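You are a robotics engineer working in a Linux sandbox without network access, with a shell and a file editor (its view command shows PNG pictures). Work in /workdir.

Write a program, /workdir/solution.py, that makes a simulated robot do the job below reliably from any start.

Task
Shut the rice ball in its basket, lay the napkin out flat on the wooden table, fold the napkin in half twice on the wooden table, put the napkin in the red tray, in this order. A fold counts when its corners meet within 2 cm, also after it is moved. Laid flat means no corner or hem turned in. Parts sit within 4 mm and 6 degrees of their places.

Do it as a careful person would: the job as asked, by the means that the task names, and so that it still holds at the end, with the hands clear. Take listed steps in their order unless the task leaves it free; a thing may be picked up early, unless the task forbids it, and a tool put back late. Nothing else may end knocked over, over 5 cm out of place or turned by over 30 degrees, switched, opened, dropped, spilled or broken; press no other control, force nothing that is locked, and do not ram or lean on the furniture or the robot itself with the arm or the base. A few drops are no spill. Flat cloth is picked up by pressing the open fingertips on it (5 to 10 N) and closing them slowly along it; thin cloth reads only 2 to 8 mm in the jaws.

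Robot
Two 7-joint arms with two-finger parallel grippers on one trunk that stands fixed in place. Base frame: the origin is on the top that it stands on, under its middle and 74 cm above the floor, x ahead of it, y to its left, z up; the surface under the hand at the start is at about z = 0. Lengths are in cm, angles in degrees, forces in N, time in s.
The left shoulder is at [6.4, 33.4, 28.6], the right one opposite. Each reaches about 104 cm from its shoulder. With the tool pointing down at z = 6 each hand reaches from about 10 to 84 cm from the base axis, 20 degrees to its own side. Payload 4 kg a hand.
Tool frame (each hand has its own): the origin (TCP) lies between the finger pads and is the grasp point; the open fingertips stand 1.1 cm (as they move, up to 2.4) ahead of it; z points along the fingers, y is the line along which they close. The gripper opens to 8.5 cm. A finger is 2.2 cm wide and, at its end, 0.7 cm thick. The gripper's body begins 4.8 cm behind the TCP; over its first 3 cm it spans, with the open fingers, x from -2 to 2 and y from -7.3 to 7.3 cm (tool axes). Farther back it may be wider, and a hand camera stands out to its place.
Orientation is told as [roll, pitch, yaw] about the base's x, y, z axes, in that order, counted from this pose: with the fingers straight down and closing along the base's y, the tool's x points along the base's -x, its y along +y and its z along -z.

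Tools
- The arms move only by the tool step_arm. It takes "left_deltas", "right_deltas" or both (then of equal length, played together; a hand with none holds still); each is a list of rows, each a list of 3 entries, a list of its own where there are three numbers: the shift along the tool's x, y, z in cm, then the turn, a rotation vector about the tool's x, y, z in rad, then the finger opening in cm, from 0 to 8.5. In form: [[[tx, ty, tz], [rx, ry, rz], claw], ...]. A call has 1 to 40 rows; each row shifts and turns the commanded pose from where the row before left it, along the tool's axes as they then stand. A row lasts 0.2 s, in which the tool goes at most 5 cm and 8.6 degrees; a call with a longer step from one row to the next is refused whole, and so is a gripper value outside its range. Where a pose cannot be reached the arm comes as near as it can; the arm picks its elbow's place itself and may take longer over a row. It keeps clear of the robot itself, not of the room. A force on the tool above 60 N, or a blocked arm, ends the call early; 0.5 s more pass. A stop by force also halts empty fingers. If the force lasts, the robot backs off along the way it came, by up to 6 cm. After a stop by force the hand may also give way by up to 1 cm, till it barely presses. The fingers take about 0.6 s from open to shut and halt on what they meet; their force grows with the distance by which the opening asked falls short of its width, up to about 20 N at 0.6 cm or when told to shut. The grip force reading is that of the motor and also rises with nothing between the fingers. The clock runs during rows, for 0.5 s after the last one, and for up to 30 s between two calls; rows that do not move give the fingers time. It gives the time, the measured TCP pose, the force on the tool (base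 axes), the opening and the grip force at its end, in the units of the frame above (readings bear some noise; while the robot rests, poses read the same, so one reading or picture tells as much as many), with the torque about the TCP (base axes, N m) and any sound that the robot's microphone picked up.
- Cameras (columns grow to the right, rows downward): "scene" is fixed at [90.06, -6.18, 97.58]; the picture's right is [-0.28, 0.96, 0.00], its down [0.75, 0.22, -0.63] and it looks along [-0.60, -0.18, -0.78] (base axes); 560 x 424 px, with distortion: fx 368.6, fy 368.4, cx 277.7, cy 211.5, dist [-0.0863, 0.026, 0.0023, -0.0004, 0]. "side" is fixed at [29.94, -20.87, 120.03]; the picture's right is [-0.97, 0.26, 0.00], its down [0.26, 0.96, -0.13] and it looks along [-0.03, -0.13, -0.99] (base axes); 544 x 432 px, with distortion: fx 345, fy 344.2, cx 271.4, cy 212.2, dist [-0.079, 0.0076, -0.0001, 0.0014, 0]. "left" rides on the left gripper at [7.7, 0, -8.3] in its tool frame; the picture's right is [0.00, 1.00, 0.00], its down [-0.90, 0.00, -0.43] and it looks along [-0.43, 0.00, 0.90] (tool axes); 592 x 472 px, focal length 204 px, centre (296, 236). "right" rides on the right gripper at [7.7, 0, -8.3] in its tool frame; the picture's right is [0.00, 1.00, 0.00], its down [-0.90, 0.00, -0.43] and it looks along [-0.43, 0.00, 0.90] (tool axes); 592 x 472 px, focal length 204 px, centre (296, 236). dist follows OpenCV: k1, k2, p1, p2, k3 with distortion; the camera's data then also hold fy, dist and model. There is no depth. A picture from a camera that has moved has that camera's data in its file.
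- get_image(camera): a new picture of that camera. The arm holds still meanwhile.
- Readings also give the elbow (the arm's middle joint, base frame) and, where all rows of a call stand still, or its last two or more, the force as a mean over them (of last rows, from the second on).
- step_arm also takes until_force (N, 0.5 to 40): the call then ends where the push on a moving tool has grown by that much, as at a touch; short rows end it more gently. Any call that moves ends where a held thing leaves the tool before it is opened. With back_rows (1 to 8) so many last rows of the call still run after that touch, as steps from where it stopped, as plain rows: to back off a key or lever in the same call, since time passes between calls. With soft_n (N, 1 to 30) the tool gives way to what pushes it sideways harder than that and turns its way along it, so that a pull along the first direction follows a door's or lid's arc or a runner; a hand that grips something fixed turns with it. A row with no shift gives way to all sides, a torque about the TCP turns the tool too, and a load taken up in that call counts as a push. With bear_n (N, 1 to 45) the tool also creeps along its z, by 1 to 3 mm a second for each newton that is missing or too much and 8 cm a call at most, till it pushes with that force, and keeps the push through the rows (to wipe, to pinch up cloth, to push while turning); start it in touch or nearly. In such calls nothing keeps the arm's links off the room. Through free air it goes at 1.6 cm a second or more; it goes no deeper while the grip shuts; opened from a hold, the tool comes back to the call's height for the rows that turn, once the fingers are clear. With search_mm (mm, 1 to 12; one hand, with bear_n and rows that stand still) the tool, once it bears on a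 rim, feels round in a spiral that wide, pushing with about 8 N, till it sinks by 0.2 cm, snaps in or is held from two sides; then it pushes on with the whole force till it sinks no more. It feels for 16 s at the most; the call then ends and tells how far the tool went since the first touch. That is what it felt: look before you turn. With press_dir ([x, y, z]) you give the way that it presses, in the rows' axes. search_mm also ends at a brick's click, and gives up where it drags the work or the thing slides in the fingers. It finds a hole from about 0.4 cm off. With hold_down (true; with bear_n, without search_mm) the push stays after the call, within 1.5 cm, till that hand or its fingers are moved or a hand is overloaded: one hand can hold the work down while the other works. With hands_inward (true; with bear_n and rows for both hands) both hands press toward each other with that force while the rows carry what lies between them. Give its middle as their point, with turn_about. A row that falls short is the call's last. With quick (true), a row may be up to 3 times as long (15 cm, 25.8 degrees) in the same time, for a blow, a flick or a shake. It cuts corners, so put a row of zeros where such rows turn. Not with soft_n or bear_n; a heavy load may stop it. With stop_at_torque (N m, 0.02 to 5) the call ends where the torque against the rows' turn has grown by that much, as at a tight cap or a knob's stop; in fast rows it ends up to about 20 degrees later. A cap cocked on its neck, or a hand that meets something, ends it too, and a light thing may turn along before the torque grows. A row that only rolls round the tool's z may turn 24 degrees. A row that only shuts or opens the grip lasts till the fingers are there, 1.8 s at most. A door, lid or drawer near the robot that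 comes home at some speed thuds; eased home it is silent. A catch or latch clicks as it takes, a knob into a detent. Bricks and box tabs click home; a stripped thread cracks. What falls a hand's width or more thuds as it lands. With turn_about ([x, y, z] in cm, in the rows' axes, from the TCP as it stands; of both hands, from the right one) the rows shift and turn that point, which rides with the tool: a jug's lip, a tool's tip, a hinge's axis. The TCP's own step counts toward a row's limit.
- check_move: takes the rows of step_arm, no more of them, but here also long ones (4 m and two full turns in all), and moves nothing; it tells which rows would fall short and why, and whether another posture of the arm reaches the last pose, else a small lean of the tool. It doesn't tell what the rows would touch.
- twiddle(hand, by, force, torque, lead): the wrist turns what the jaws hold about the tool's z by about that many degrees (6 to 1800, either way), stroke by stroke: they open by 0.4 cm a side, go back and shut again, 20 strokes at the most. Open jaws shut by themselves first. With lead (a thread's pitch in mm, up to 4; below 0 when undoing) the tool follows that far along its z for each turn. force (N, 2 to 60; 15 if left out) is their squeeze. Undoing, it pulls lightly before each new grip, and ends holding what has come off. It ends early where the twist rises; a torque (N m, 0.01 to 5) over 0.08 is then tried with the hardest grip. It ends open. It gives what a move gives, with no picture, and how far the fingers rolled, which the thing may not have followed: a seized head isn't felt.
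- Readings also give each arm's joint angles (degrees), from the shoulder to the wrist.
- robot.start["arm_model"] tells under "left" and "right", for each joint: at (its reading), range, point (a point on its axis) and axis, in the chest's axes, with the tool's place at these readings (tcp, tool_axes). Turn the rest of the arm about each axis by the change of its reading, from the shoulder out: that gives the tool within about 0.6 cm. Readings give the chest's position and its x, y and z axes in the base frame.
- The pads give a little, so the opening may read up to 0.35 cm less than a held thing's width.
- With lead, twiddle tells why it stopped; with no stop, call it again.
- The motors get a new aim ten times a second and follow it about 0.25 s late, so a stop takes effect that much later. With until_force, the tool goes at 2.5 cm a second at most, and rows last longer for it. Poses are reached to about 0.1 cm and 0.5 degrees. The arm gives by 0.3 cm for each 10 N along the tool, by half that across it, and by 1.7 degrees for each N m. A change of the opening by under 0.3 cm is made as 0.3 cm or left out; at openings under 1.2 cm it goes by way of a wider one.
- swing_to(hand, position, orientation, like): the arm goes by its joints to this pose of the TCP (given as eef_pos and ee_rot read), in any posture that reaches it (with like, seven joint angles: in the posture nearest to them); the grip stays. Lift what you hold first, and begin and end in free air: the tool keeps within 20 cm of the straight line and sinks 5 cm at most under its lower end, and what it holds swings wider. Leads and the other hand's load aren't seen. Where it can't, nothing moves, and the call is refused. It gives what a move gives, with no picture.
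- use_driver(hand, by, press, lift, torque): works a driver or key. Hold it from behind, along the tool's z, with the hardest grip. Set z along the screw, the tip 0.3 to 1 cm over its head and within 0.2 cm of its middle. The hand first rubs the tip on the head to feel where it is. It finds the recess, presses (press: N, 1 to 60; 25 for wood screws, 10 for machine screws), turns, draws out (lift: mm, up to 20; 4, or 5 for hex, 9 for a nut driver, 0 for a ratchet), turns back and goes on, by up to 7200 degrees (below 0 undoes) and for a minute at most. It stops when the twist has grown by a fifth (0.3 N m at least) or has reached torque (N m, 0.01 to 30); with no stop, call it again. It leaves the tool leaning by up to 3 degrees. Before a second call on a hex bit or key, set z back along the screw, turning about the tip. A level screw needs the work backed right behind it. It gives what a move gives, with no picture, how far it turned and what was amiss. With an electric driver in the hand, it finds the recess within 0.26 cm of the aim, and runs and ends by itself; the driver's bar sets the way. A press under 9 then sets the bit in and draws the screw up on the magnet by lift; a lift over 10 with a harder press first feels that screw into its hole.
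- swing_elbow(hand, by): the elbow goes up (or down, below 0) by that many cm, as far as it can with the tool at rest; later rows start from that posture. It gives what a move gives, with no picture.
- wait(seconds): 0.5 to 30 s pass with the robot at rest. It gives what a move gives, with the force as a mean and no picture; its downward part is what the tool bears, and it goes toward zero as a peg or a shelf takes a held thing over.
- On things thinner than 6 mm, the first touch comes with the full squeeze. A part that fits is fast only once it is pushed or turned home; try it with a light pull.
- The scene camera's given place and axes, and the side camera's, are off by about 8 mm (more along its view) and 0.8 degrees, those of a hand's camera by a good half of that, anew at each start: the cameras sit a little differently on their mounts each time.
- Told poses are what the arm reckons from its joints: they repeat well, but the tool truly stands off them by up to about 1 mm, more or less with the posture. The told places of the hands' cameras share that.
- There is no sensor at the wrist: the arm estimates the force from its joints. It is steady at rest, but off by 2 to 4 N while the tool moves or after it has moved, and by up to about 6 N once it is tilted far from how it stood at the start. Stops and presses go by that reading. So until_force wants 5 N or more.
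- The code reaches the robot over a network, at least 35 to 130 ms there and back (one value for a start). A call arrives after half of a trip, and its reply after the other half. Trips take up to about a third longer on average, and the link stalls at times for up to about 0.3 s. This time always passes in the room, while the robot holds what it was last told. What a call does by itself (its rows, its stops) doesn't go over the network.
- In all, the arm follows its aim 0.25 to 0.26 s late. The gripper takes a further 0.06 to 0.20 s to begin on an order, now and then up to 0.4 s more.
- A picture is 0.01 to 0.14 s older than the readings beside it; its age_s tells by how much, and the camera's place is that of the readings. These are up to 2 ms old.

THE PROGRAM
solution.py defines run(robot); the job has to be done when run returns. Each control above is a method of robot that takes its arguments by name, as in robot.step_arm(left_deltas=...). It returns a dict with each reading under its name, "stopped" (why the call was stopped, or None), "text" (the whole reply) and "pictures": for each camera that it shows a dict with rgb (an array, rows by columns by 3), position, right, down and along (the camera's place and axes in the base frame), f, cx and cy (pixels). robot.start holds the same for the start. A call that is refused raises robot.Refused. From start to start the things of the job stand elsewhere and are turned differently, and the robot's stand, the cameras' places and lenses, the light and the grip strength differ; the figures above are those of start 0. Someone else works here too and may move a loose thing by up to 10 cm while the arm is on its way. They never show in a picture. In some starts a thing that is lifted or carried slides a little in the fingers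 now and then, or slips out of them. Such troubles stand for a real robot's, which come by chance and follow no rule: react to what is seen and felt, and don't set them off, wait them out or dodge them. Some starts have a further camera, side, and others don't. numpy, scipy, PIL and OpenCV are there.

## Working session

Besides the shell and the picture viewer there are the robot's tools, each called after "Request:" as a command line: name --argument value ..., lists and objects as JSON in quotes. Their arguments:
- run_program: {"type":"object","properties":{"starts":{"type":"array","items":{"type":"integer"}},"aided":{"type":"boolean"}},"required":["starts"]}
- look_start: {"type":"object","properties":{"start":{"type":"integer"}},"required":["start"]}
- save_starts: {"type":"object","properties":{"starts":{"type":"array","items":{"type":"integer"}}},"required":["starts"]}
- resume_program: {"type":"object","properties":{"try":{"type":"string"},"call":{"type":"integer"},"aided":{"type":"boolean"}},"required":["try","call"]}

Start 0 reads:
time_s: 0.0
left_eef_pos: [45.87, -3.44, 36.79]
left_ee_rot: [0.0, 0.0, 0.0]
left_force: [0.0, 0.0, 0.0]
left_moment: [0.0, 0.0, 0.0]
left_finger_gap: 8.52
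left_grasp_force: 0.1
left_joint angles: [46.0, 32.7, 8.3, 50.6, -4.5, 97.0, 140.4]
left_elbow: [22.21, 17.0, 63.91]
right_eef_pos: [20.64, -78.15, 27.62]
right_ee_rot: [0.0, 0.0, 0.0]
right_force: [0.0, 0.0, 0.0]
right_moment: [0.0, 0.0, 0.0]
right_finger_gap: 8.52
right_grasp_force: 0.1
right_joint angles: [-57.1, 24.7, 23.1, 82.1, -9.8, 75.1, -99.2]
right_elbow: [15.12, -48.29, 66.71]
chest position: [-0.0, 0.02, 28.58]
chest axes: [[1.0, -0.0002, 0.0], [0.0002, 1.0, 0.0], [0.0, 0.0, 1.0]]
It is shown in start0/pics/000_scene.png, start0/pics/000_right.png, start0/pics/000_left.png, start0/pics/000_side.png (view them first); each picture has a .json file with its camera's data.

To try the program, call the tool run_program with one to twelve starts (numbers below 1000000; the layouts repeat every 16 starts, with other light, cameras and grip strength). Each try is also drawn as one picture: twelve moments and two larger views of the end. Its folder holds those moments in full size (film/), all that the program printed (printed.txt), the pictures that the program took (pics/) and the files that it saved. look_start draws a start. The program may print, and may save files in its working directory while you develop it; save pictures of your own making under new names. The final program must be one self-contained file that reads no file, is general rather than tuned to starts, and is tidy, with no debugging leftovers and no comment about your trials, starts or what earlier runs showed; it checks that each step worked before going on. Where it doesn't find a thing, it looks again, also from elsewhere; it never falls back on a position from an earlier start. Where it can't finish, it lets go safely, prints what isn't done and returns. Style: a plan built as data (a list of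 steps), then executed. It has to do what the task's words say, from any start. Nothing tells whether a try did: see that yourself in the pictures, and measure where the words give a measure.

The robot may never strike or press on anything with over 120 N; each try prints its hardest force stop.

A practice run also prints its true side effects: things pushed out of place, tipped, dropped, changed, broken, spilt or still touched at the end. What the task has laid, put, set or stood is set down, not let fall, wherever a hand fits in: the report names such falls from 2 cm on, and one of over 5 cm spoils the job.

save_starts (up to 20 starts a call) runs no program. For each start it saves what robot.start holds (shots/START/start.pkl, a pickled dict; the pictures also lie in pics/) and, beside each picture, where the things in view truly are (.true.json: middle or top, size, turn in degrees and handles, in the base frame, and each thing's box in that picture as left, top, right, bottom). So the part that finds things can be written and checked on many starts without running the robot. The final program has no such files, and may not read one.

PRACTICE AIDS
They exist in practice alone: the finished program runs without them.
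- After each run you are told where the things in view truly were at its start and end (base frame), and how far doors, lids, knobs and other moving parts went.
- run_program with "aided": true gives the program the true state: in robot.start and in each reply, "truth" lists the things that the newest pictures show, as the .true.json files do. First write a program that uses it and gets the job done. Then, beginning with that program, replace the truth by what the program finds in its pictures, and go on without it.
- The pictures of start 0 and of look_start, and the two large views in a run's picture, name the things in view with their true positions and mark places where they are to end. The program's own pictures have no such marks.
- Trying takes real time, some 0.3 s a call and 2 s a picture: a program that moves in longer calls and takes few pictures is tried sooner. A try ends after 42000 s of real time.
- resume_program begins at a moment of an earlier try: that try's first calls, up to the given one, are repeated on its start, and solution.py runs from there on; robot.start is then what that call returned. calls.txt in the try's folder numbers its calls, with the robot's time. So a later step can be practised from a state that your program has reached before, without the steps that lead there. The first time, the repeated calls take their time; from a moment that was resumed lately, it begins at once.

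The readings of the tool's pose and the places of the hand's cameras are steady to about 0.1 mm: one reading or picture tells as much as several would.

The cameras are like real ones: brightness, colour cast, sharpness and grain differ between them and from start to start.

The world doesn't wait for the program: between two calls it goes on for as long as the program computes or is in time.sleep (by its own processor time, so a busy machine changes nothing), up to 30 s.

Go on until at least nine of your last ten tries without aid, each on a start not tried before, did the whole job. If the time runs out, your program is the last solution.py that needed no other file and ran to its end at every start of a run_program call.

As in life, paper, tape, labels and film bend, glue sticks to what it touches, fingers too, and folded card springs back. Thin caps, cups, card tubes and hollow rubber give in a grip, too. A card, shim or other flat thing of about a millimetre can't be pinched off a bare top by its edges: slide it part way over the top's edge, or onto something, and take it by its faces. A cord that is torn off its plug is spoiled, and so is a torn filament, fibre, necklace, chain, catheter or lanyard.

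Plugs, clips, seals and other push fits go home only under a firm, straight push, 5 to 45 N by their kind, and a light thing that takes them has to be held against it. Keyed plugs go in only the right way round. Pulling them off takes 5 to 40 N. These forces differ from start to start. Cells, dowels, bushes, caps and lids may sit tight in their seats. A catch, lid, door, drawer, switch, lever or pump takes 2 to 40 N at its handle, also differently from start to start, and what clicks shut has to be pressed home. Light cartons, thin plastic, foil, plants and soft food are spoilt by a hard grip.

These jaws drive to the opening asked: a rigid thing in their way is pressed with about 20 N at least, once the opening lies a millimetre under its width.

```bash
cd /workdir; ls -laR . | head -50; cat start0/pics/*.json; nproc; free -g; python3 -c "import cv2, scipy, numpy; print(cv2.__version__, scipy.__version__, numpy.__version__)"
```

```text
.:
total 16
drwxr-xr-x  4 agent agent 4096 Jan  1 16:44 .
drwxr-xr-x 22 root  root  4096 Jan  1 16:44 ..
drwxr-xr-x  2 agent agent 4096 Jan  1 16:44 pics
drwxr-xr-x  3 agent agent 4096 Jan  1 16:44 start0

./pics:
total 8
drwxr-xr-x 2 agent agent 4096 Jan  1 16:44 .
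drwxr-xr-x 4 agent agent 4096 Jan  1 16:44 ..

./start0:
total 12
drwxr-xr-x 3 agent agent 4096 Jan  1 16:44 .
drwxr-xr-x 4 agent agent 4096 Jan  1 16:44 ..
drwxr-xr-x 2 agent agent 4096 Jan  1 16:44 pics

./start0/pics:
total 1528
drwxr-xr-x 2 agent agent   4096 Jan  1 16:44 .
drwxr-xr-x 3 agent agent   4096 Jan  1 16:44 ..
-rw-r--r-- 1 agent agent    191 Jan  1  1970 000_left.json
-rw-r--r-- 1 agent agent 390027 Jan  1  1970 000_left.png
-rw-r--r-- 1 agent agent    194 Jan  1  1970 000_right.json
-rw-r--r-- 1 agent agent 415551 Jan  1  1970 000_right.png
-rw-r--r-- 1 agent agent    272 Jan  1  1970 000_scene.json
-rw-r--r-- 1 agent agent 362141 Jan  1  1970 000_scene.png
-rw-r--r-- 1 agent agent    275 Jan  1  1970 000_side.json
-rw-r--r-- 1 agent agent 360468 Jan  1  1970 000_side.png
{"position": [38.16, -3.37, 44.96], "right": [-0.0015, 1.0, -0.0007], "down": [0.9026, 0.0017, 0.4304], "along": [0.4304, -0.0, -0.9026], "f": 204.5, "cx": 296.0, "cy": 236.0, "age_s": 0.048}{"position": [12.94, -78.15, 35.96], "right": [-0.0011, 1.0, -0.0016], "down": [0.9029, 0.0016, 0.4299], "along": [0.4299, -0.001, -0.9029], "f": 204.5, "cx": 296.0, "cy": 236.0, "age_s": 0.023}{"position": [90.06, -6.18, 97.58], "right": [-0.2847, 0.9586, 0.0], "down": [0.746, 0.2216, -0.6279], "along": [-0.6019, -0.1788, -0.7783], "f": 368.6, "cx": 277.7, "cy": 211.5, "fy": 368.4, "dist": [-0.0863, 0.026, 0.0023, -0.0004, 0], "model": "radial", "age_s": 0.047}{"position": [29.94, -20.87, 120.03], "right": [-0.9655, 0.2606, 0.0], "down": [0.2583, 0.9571, -0.1311], "along": [-0.0342, -0.1266, -0.9914], "f": 345.0, "cx": 271.4, "cy": 212.2, "fy": 344.2, "dist": [-0.079, 0.0076, -0.0001, 0.0014, 0], "model": "radial", "age_s": 0.054}2
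               total        used        free      shared  buff/cache   available
Mem:               3           0           3           0           0           3
Swap:              0           0           0
4.12.0 1.16.1 2.3.5
```

View /workdir/start0/pics/000_scene.png

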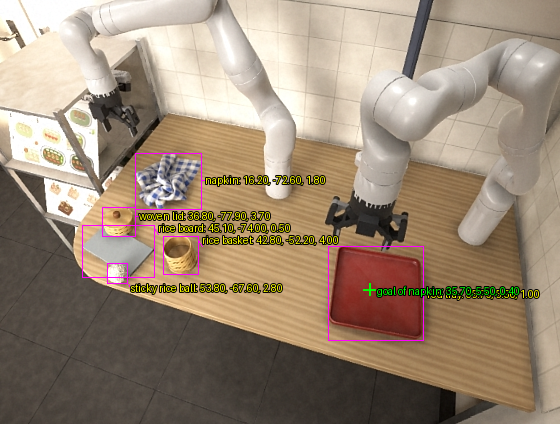

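View /workdir/start0/pics/000_side.png

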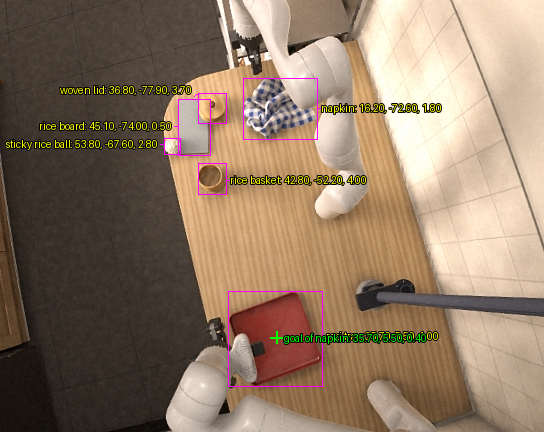

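View /workdir/start0/pics/000_left.png

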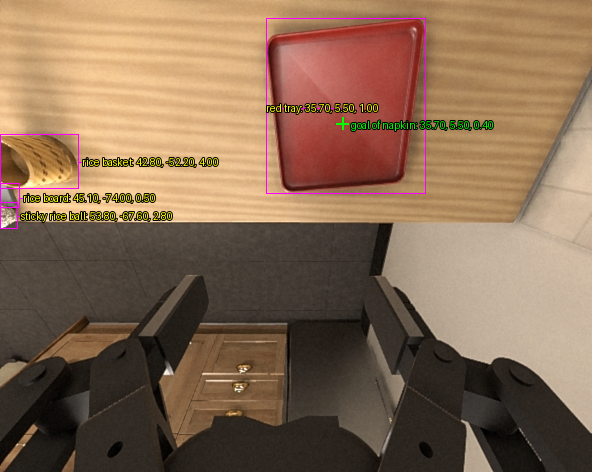

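View /workdir/start0/pics/000_right.png

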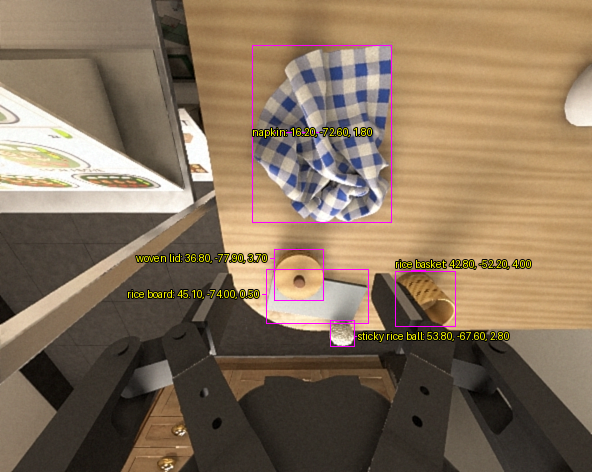

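Request:
save_starts --starts '[0,1,2,3,4,5,6,7,8,9,10,11,12,13,14,15,16,17,18,19]'

```text
shots/0: start.pkl, pics/000_scene.true.json, pics/000_right.true.json, pics/000_left.true.json, pics/000_side.true.json
shots/1: start.pkl, pics/000_scene.true.json, pics/000_right.true.json, pics/000_left.true.json, pics/000_side.true.json
shots/2: start.pkl, pics/000_scene.true.json, pics/000_right.true.json, pics/000_left.true.json, pics/000_side.true.json
shots/3: start.pkl, pics/000_scene.true.json, pics/000_right.true.json, pics/000_left.true.json, pics/000_side.true.json
shots/4: start.pkl, pics/000_scene.true.json, pics/000_right.true.json, pics/000_left.true.json, pics/000_side.true.json
shots/5: start.pkl, pics/000_scene.true.json, pics/000_right.true.json, pics/000_left.true.json, pics/000_side.true.json
shots/6: start.pkl, pics/000_scene.true.json, pics/000_right.true.json, pics/000_left.true.json, pics/000_side.true.json
shots/7: start.pkl, pics/000_scene.true.json, pics/000_right.true.json, pics/000_left.true.json, pics/000_side.true.json
shots/8: start.pkl, pics/000_scene.true.json, pics/000_right.true.json, pics/000_left.true.json, pics/000_side.true.json
shots/9: start.pkl, pics/000_scene.true.json, pics/000_right.true.json, pics/000_left.true.json, pics/000_side.true.json
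shots/10: start.pkl, pics/000_scene.true.json, pics/000_right.true.json, pics/000_left.true.json, pics/000_side.true.json
shots/11: start.pkl, pics/000_scene.true.json, pics/000_right.true.json, pics/000_left.true.json, pics/000_side.true.json
shots/12: start.pkl, pics/000_scene.true.json, pics/000_right.true.json, pics/000_left.true.json, pics/000_side.true.json
shots/13: start.pkl, pics/000_scene.true.json, pics/000_right.true.json, pics/000_left.true.json, pics/000_side.true.json
shots/14: start.pkl, pics/000_scene.true.json, pics/000_right.true.json, pics/000_left.true.json, pics/000_side.true.json
shots/15: start.pkl, pics/000_scene.true.json, pics/000_right.true.json, pics/000_left.true.json, pics/000_side.true.json
shots/16: start.pkl, pics/000_scene.true.json, pics/000_right.true.json, pics/000_left.true.json, pics/000_side.true.json
shots/17: start.pkl, pics/000_scene.true.json, pics/000_right.true.json, pics/000_left.true.json, pics/000_side.true.json
shots/18: start.pkl, pics/000_scene.true.json, pics/000_right.true.json, pics/000_left.true.json, pics/000_side.true.json
shots/19: start.pkl, pics/000_scene.true.json, pics/000_right.true.json, pics/000_left.true.json, pics/000_side.true.json
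```

```bash
cd /workdir; ls -R shots/0 shots/1 pics; cat shots/0/pics/000_scene.true.json; echo; python3 -c "
import pickle,numpy as np
d=pickle.load(open('shots/0/start.pkl','rb'))
def show(d,ind=0):
    for k,v in d.items():
        if isinstance(v,dict):
            print(' '*ind,k); show(v,ind+2)
        elif isinstance(v,np.ndarray): print(' '*ind,k,v.shape,v.dtype)
        else: print(' '*ind,k,repr(v)[:1500])
show(d)
"
```

```text
pics:

shots/0:
pics
start.pkl

shots/0/pics:
000_left.json
000_left.png
000_left.true.json
000_right.json
000_right.png
000_right.true.json
000_scene.json
000_scene.png
000_scene.true.json
000_side.json
000_side.png
000_side.true.json

shots/1:
pics
start.pkl

shots/1/pics:
000_left.json
000_left.png
000_left.true.json
000_right.json
000_right.png
000_right.true.json
000_scene.json
000_scene.png
000_scene.true.json
000_side.json
000_side.png
000_side.true.json
{"time_s": 0.0, "things": [{"name": "rice basket", "centre": [42.8, -52.2, 4.0], "size": [9.0, 9.0, 8.0], "yaw": 108.0, "tilt": 0, "foot_top_z": [0.0, 8.0], "box": [163, 236, 198, 274]}, {"name": "sticky rice ball", "centre": [53.8, -67.6, 2.8], "size": [5.4, 5.4, 4.4], "yaw": 100.0, "tilt": 18, "foot_top_z": [-0.4, 6.0], "box": [107, 263, 127, 283]}, {"name": "woven lid", "centre": [36.8, -77.9, 3.7], "size": [9.4, 9.4, 6.0], "yaw": -43.0, "tilt": 10, "foot_top_z": [-0.3, 7.8], "box": [102, 207, 135, 236]}, {"name": "napkin", "centre": [16.2, -72.6, 1.8], "corners": [[25.5, -76.9, 1.8], [20.3, -62.1, 0.6], [0.8, -65.4, 0.2], [7.2, -82.6, 0.1]], "top_z": 5.9, "own_corners": [[19.8, -67.7, 0.1], [25.5, -76.9, 1.8], [16.2, -82.4, 0.1], [0.8, -65.4, 0.2]], "lies_open": 0.35, "box": [135, 153, 201, 209]}, {"name": "wooden table", "top": [16.5, -22.5, 0.0], "size": [139.0, 78.0], "yaw":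 -90.0}, {"name": "rice tray", "top": [35.7, 5.5, 0.4], "size": [24.2, 24.2], "yaw": 95.0}, {"name": "rice board", "centre": [45.1, -74.0, 0.5], "size": [21.0, 11.0, 1.0], "yaw": 78.0, "tilt": 0, "foot_top_z": [0.0, 1.0], "box": [82, 225, 154, 277]}, {"name": "red tray", "centre": [35.7, 5.5, 1.0], "size": [25.0, 25.0, 2.0], "yaw": 95.0, "tilt": 0, "foot_top_z": [0.0, 2.0], "box": [328, 246, 423, 340]}]}
 stopped None
 text 'time_s: 0.0\nleft_eef_pos: [45.87, -3.44, 36.79]\nleft_ee_rot: [0.0, 0.0, 0.0]\nleft_force: [0.0, 0.0, 0.0]\nleft_moment: [0.0, 0.0, 0.0]\nleft_finger_gap: 8.52\nleft_grasp_force: 0.1\nleft_joint angles: [46.0, 32.7, 8.3, 50.6, -4.5, 97.0, 140.4]\nleft_elbow: [22.21, 17.0, 63.91]\nright_eef_pos: [20.64, -78.15, 27.62]\nright_ee_rot: [0.0, 0.0, 0.0]\nright_force: [0.0, 0.0, 0.0]\nright_moment: [0.0, 0.0, 0.0]\nright_finger_gap: 8.52\nright_grasp_force: 0.1\nright_joint angles: [-57.1, 24.7, 23.1, 82.1, -9.8, 75.1, -99.2]\nright_elbow: [15.12, -48.29, 66.71]\nchest position: [-0.0, 0.02, 28.58]\nchest axes: [[1.0, -0.0002, 0.0], [0.0002, 1.0, 0.0], [0.0, 0.0, 1.0]]'
 time_s 0.0
 left_eef_pos [45.87, -3.44, 36.79]
 left_ee_rot [0.0, 0.0, 0.0]
 left_force [0.0, 0.0, 0.0]
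 left_moment [0.0, 0.0, 0.0]
 left_finger_gap 8.52
 left_grasp_force 0.1
 left_joint angles [46.0, 32.7, 8.3, 50.6, -4.5, 97.0, 140.4]
 left_elbow [22.21, 17.0, 63.91]
 right_eef_pos [20.64, -78.15, 27.62]
 right_ee_rot [0.0, 0.0, 0.0]
 right_force [0.0, 0.0, 0.0]
 right_moment [0.0, 0.0, 0.0]
 right_finger_gap 8.52
 right_grasp_force 0.1
 right_joint angles [-57.1, 24.7, 23.1, 82.1, -9.8, 75.1, -99.2]
 right_elbow [15.12, -48.29, 66.71]
 chest position [-0.0, 0.02, 28.58]
 chest axes [[1.0, -0.0002, 0.0], [0.0002, 1.0, 0.0], [0.0, 0.0, 1.0]]
 pictures
   scene
     position (3,) float64
     right (3,) float64
     down (3,) float64
     along (3,) float64
     f 368.6
     cx 277.7
     cy 211.5
     fy 368.4
     dist (5,) float64
     model 'radial'
     age_s 0.047
     rgb (424, 560, 3) uint8
   right
     position (3,) float64
     right (3,) float64
     down (3,) float64
     along (3,) float64
     f 204.5
     cx 296.0
     cy 236.0
     age_s 0.023
     rgb (472, 592, 3) uint8
   left
     position (3,) float64
     right (3,) float64
     down (3,) float64
     along (3,) float64
     f 204.5
     cx 296.0
     cy 236.0
     age_s 0.048
     rgb (472, 592, 3) uint8
   side
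     position (3,) float64
     right (3,) float64
     down (3,) float64
     along (3,) float64
     f 345.0
     cx 271.4
     cy 212.2
     fy 344.2
     dist (5,) float64
     model 'radial'
     age_s 0.054
     rgb (432, 544, 3) uint8
 arm_model
   left
     at [46.03, 32.69, 8.29, 50.55, -4.48, 96.97, 140.41]
     range [[-175.0, 175.0], [-126.0, 126.0], [-175.0, 175.0], [2.0, 145.0], [-175.0, 175.0], [-117.0, 117.0], [-175.0, 175.0]]
     point [[6.0, 33.0, -12.83], [6.39, 33.37, 0.0], [14.73, 25.64, 17.71], [22.22, 16.97, 35.37], [37.76, 3.29, 37.86], [45.86, -3.42, 39.15], [45.86, -3.44, 22.41]]
     axis [[0.0, 0.0, -1.0], [0.7197, 0.6943, 0.0], [0.375, -0.3887, 0.8416], [0.6279, 0.7744, 0.0779], [0.7649, -0.6325, 0.1221], [0.6372, 0.7707, 0.0004], [0.0009, -0.0002, -1.0]]
     slides [False, False, False, False, False, False, False]
     tcp [45.87, -3.44, 8.2]
     tool_axes [[-1.0, -0.0002, -0.0009], [-0.0002, 1.0, -0.0002], [0.0009, -0.0002, -1.0]]
   right
     at [-57.12, 24.66, 23.11, 82.12, -9.76, 75.15, -99.17]
     range [[-175.0, 175.0], [-126.0, 126.0], [-175.0, 175.0], [2.0, 145.0], [-175.0, 175.0], [-117.0, 117.0], [-175.0, 175.0]]
     point [[6.0, -33.0, -12.83], [5.55, -33.29, 0.0], [9.78, -41.01, 19.12], [15.16, -48.25, 38.14], [18.99, -68.02, 32.71], [20.64, -78.13, 30.0], [20.66, -78.14, 13.25]]
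     axis [[0.0, 0.0, 1.0], [0.8398, 0.5429, 0.0], [-0.2265, 0.3504, -0.9088], [0.9661, 0.1998, -0.1637], [-0.1541, 0.9544, 0.2556], [0.9872, 0.1594, 0.0001], [-0.0002, 0.0007, 1.0]]
     slides [False, False, False, False, False, False, False]
     tcp [20.66, -78.15, -0.95]
     tool_axes [[-1.0, 0.0, -0.0002], [0.0, 1.0, -0.0007], [0.0002, -0.0007, -1.0]]
```

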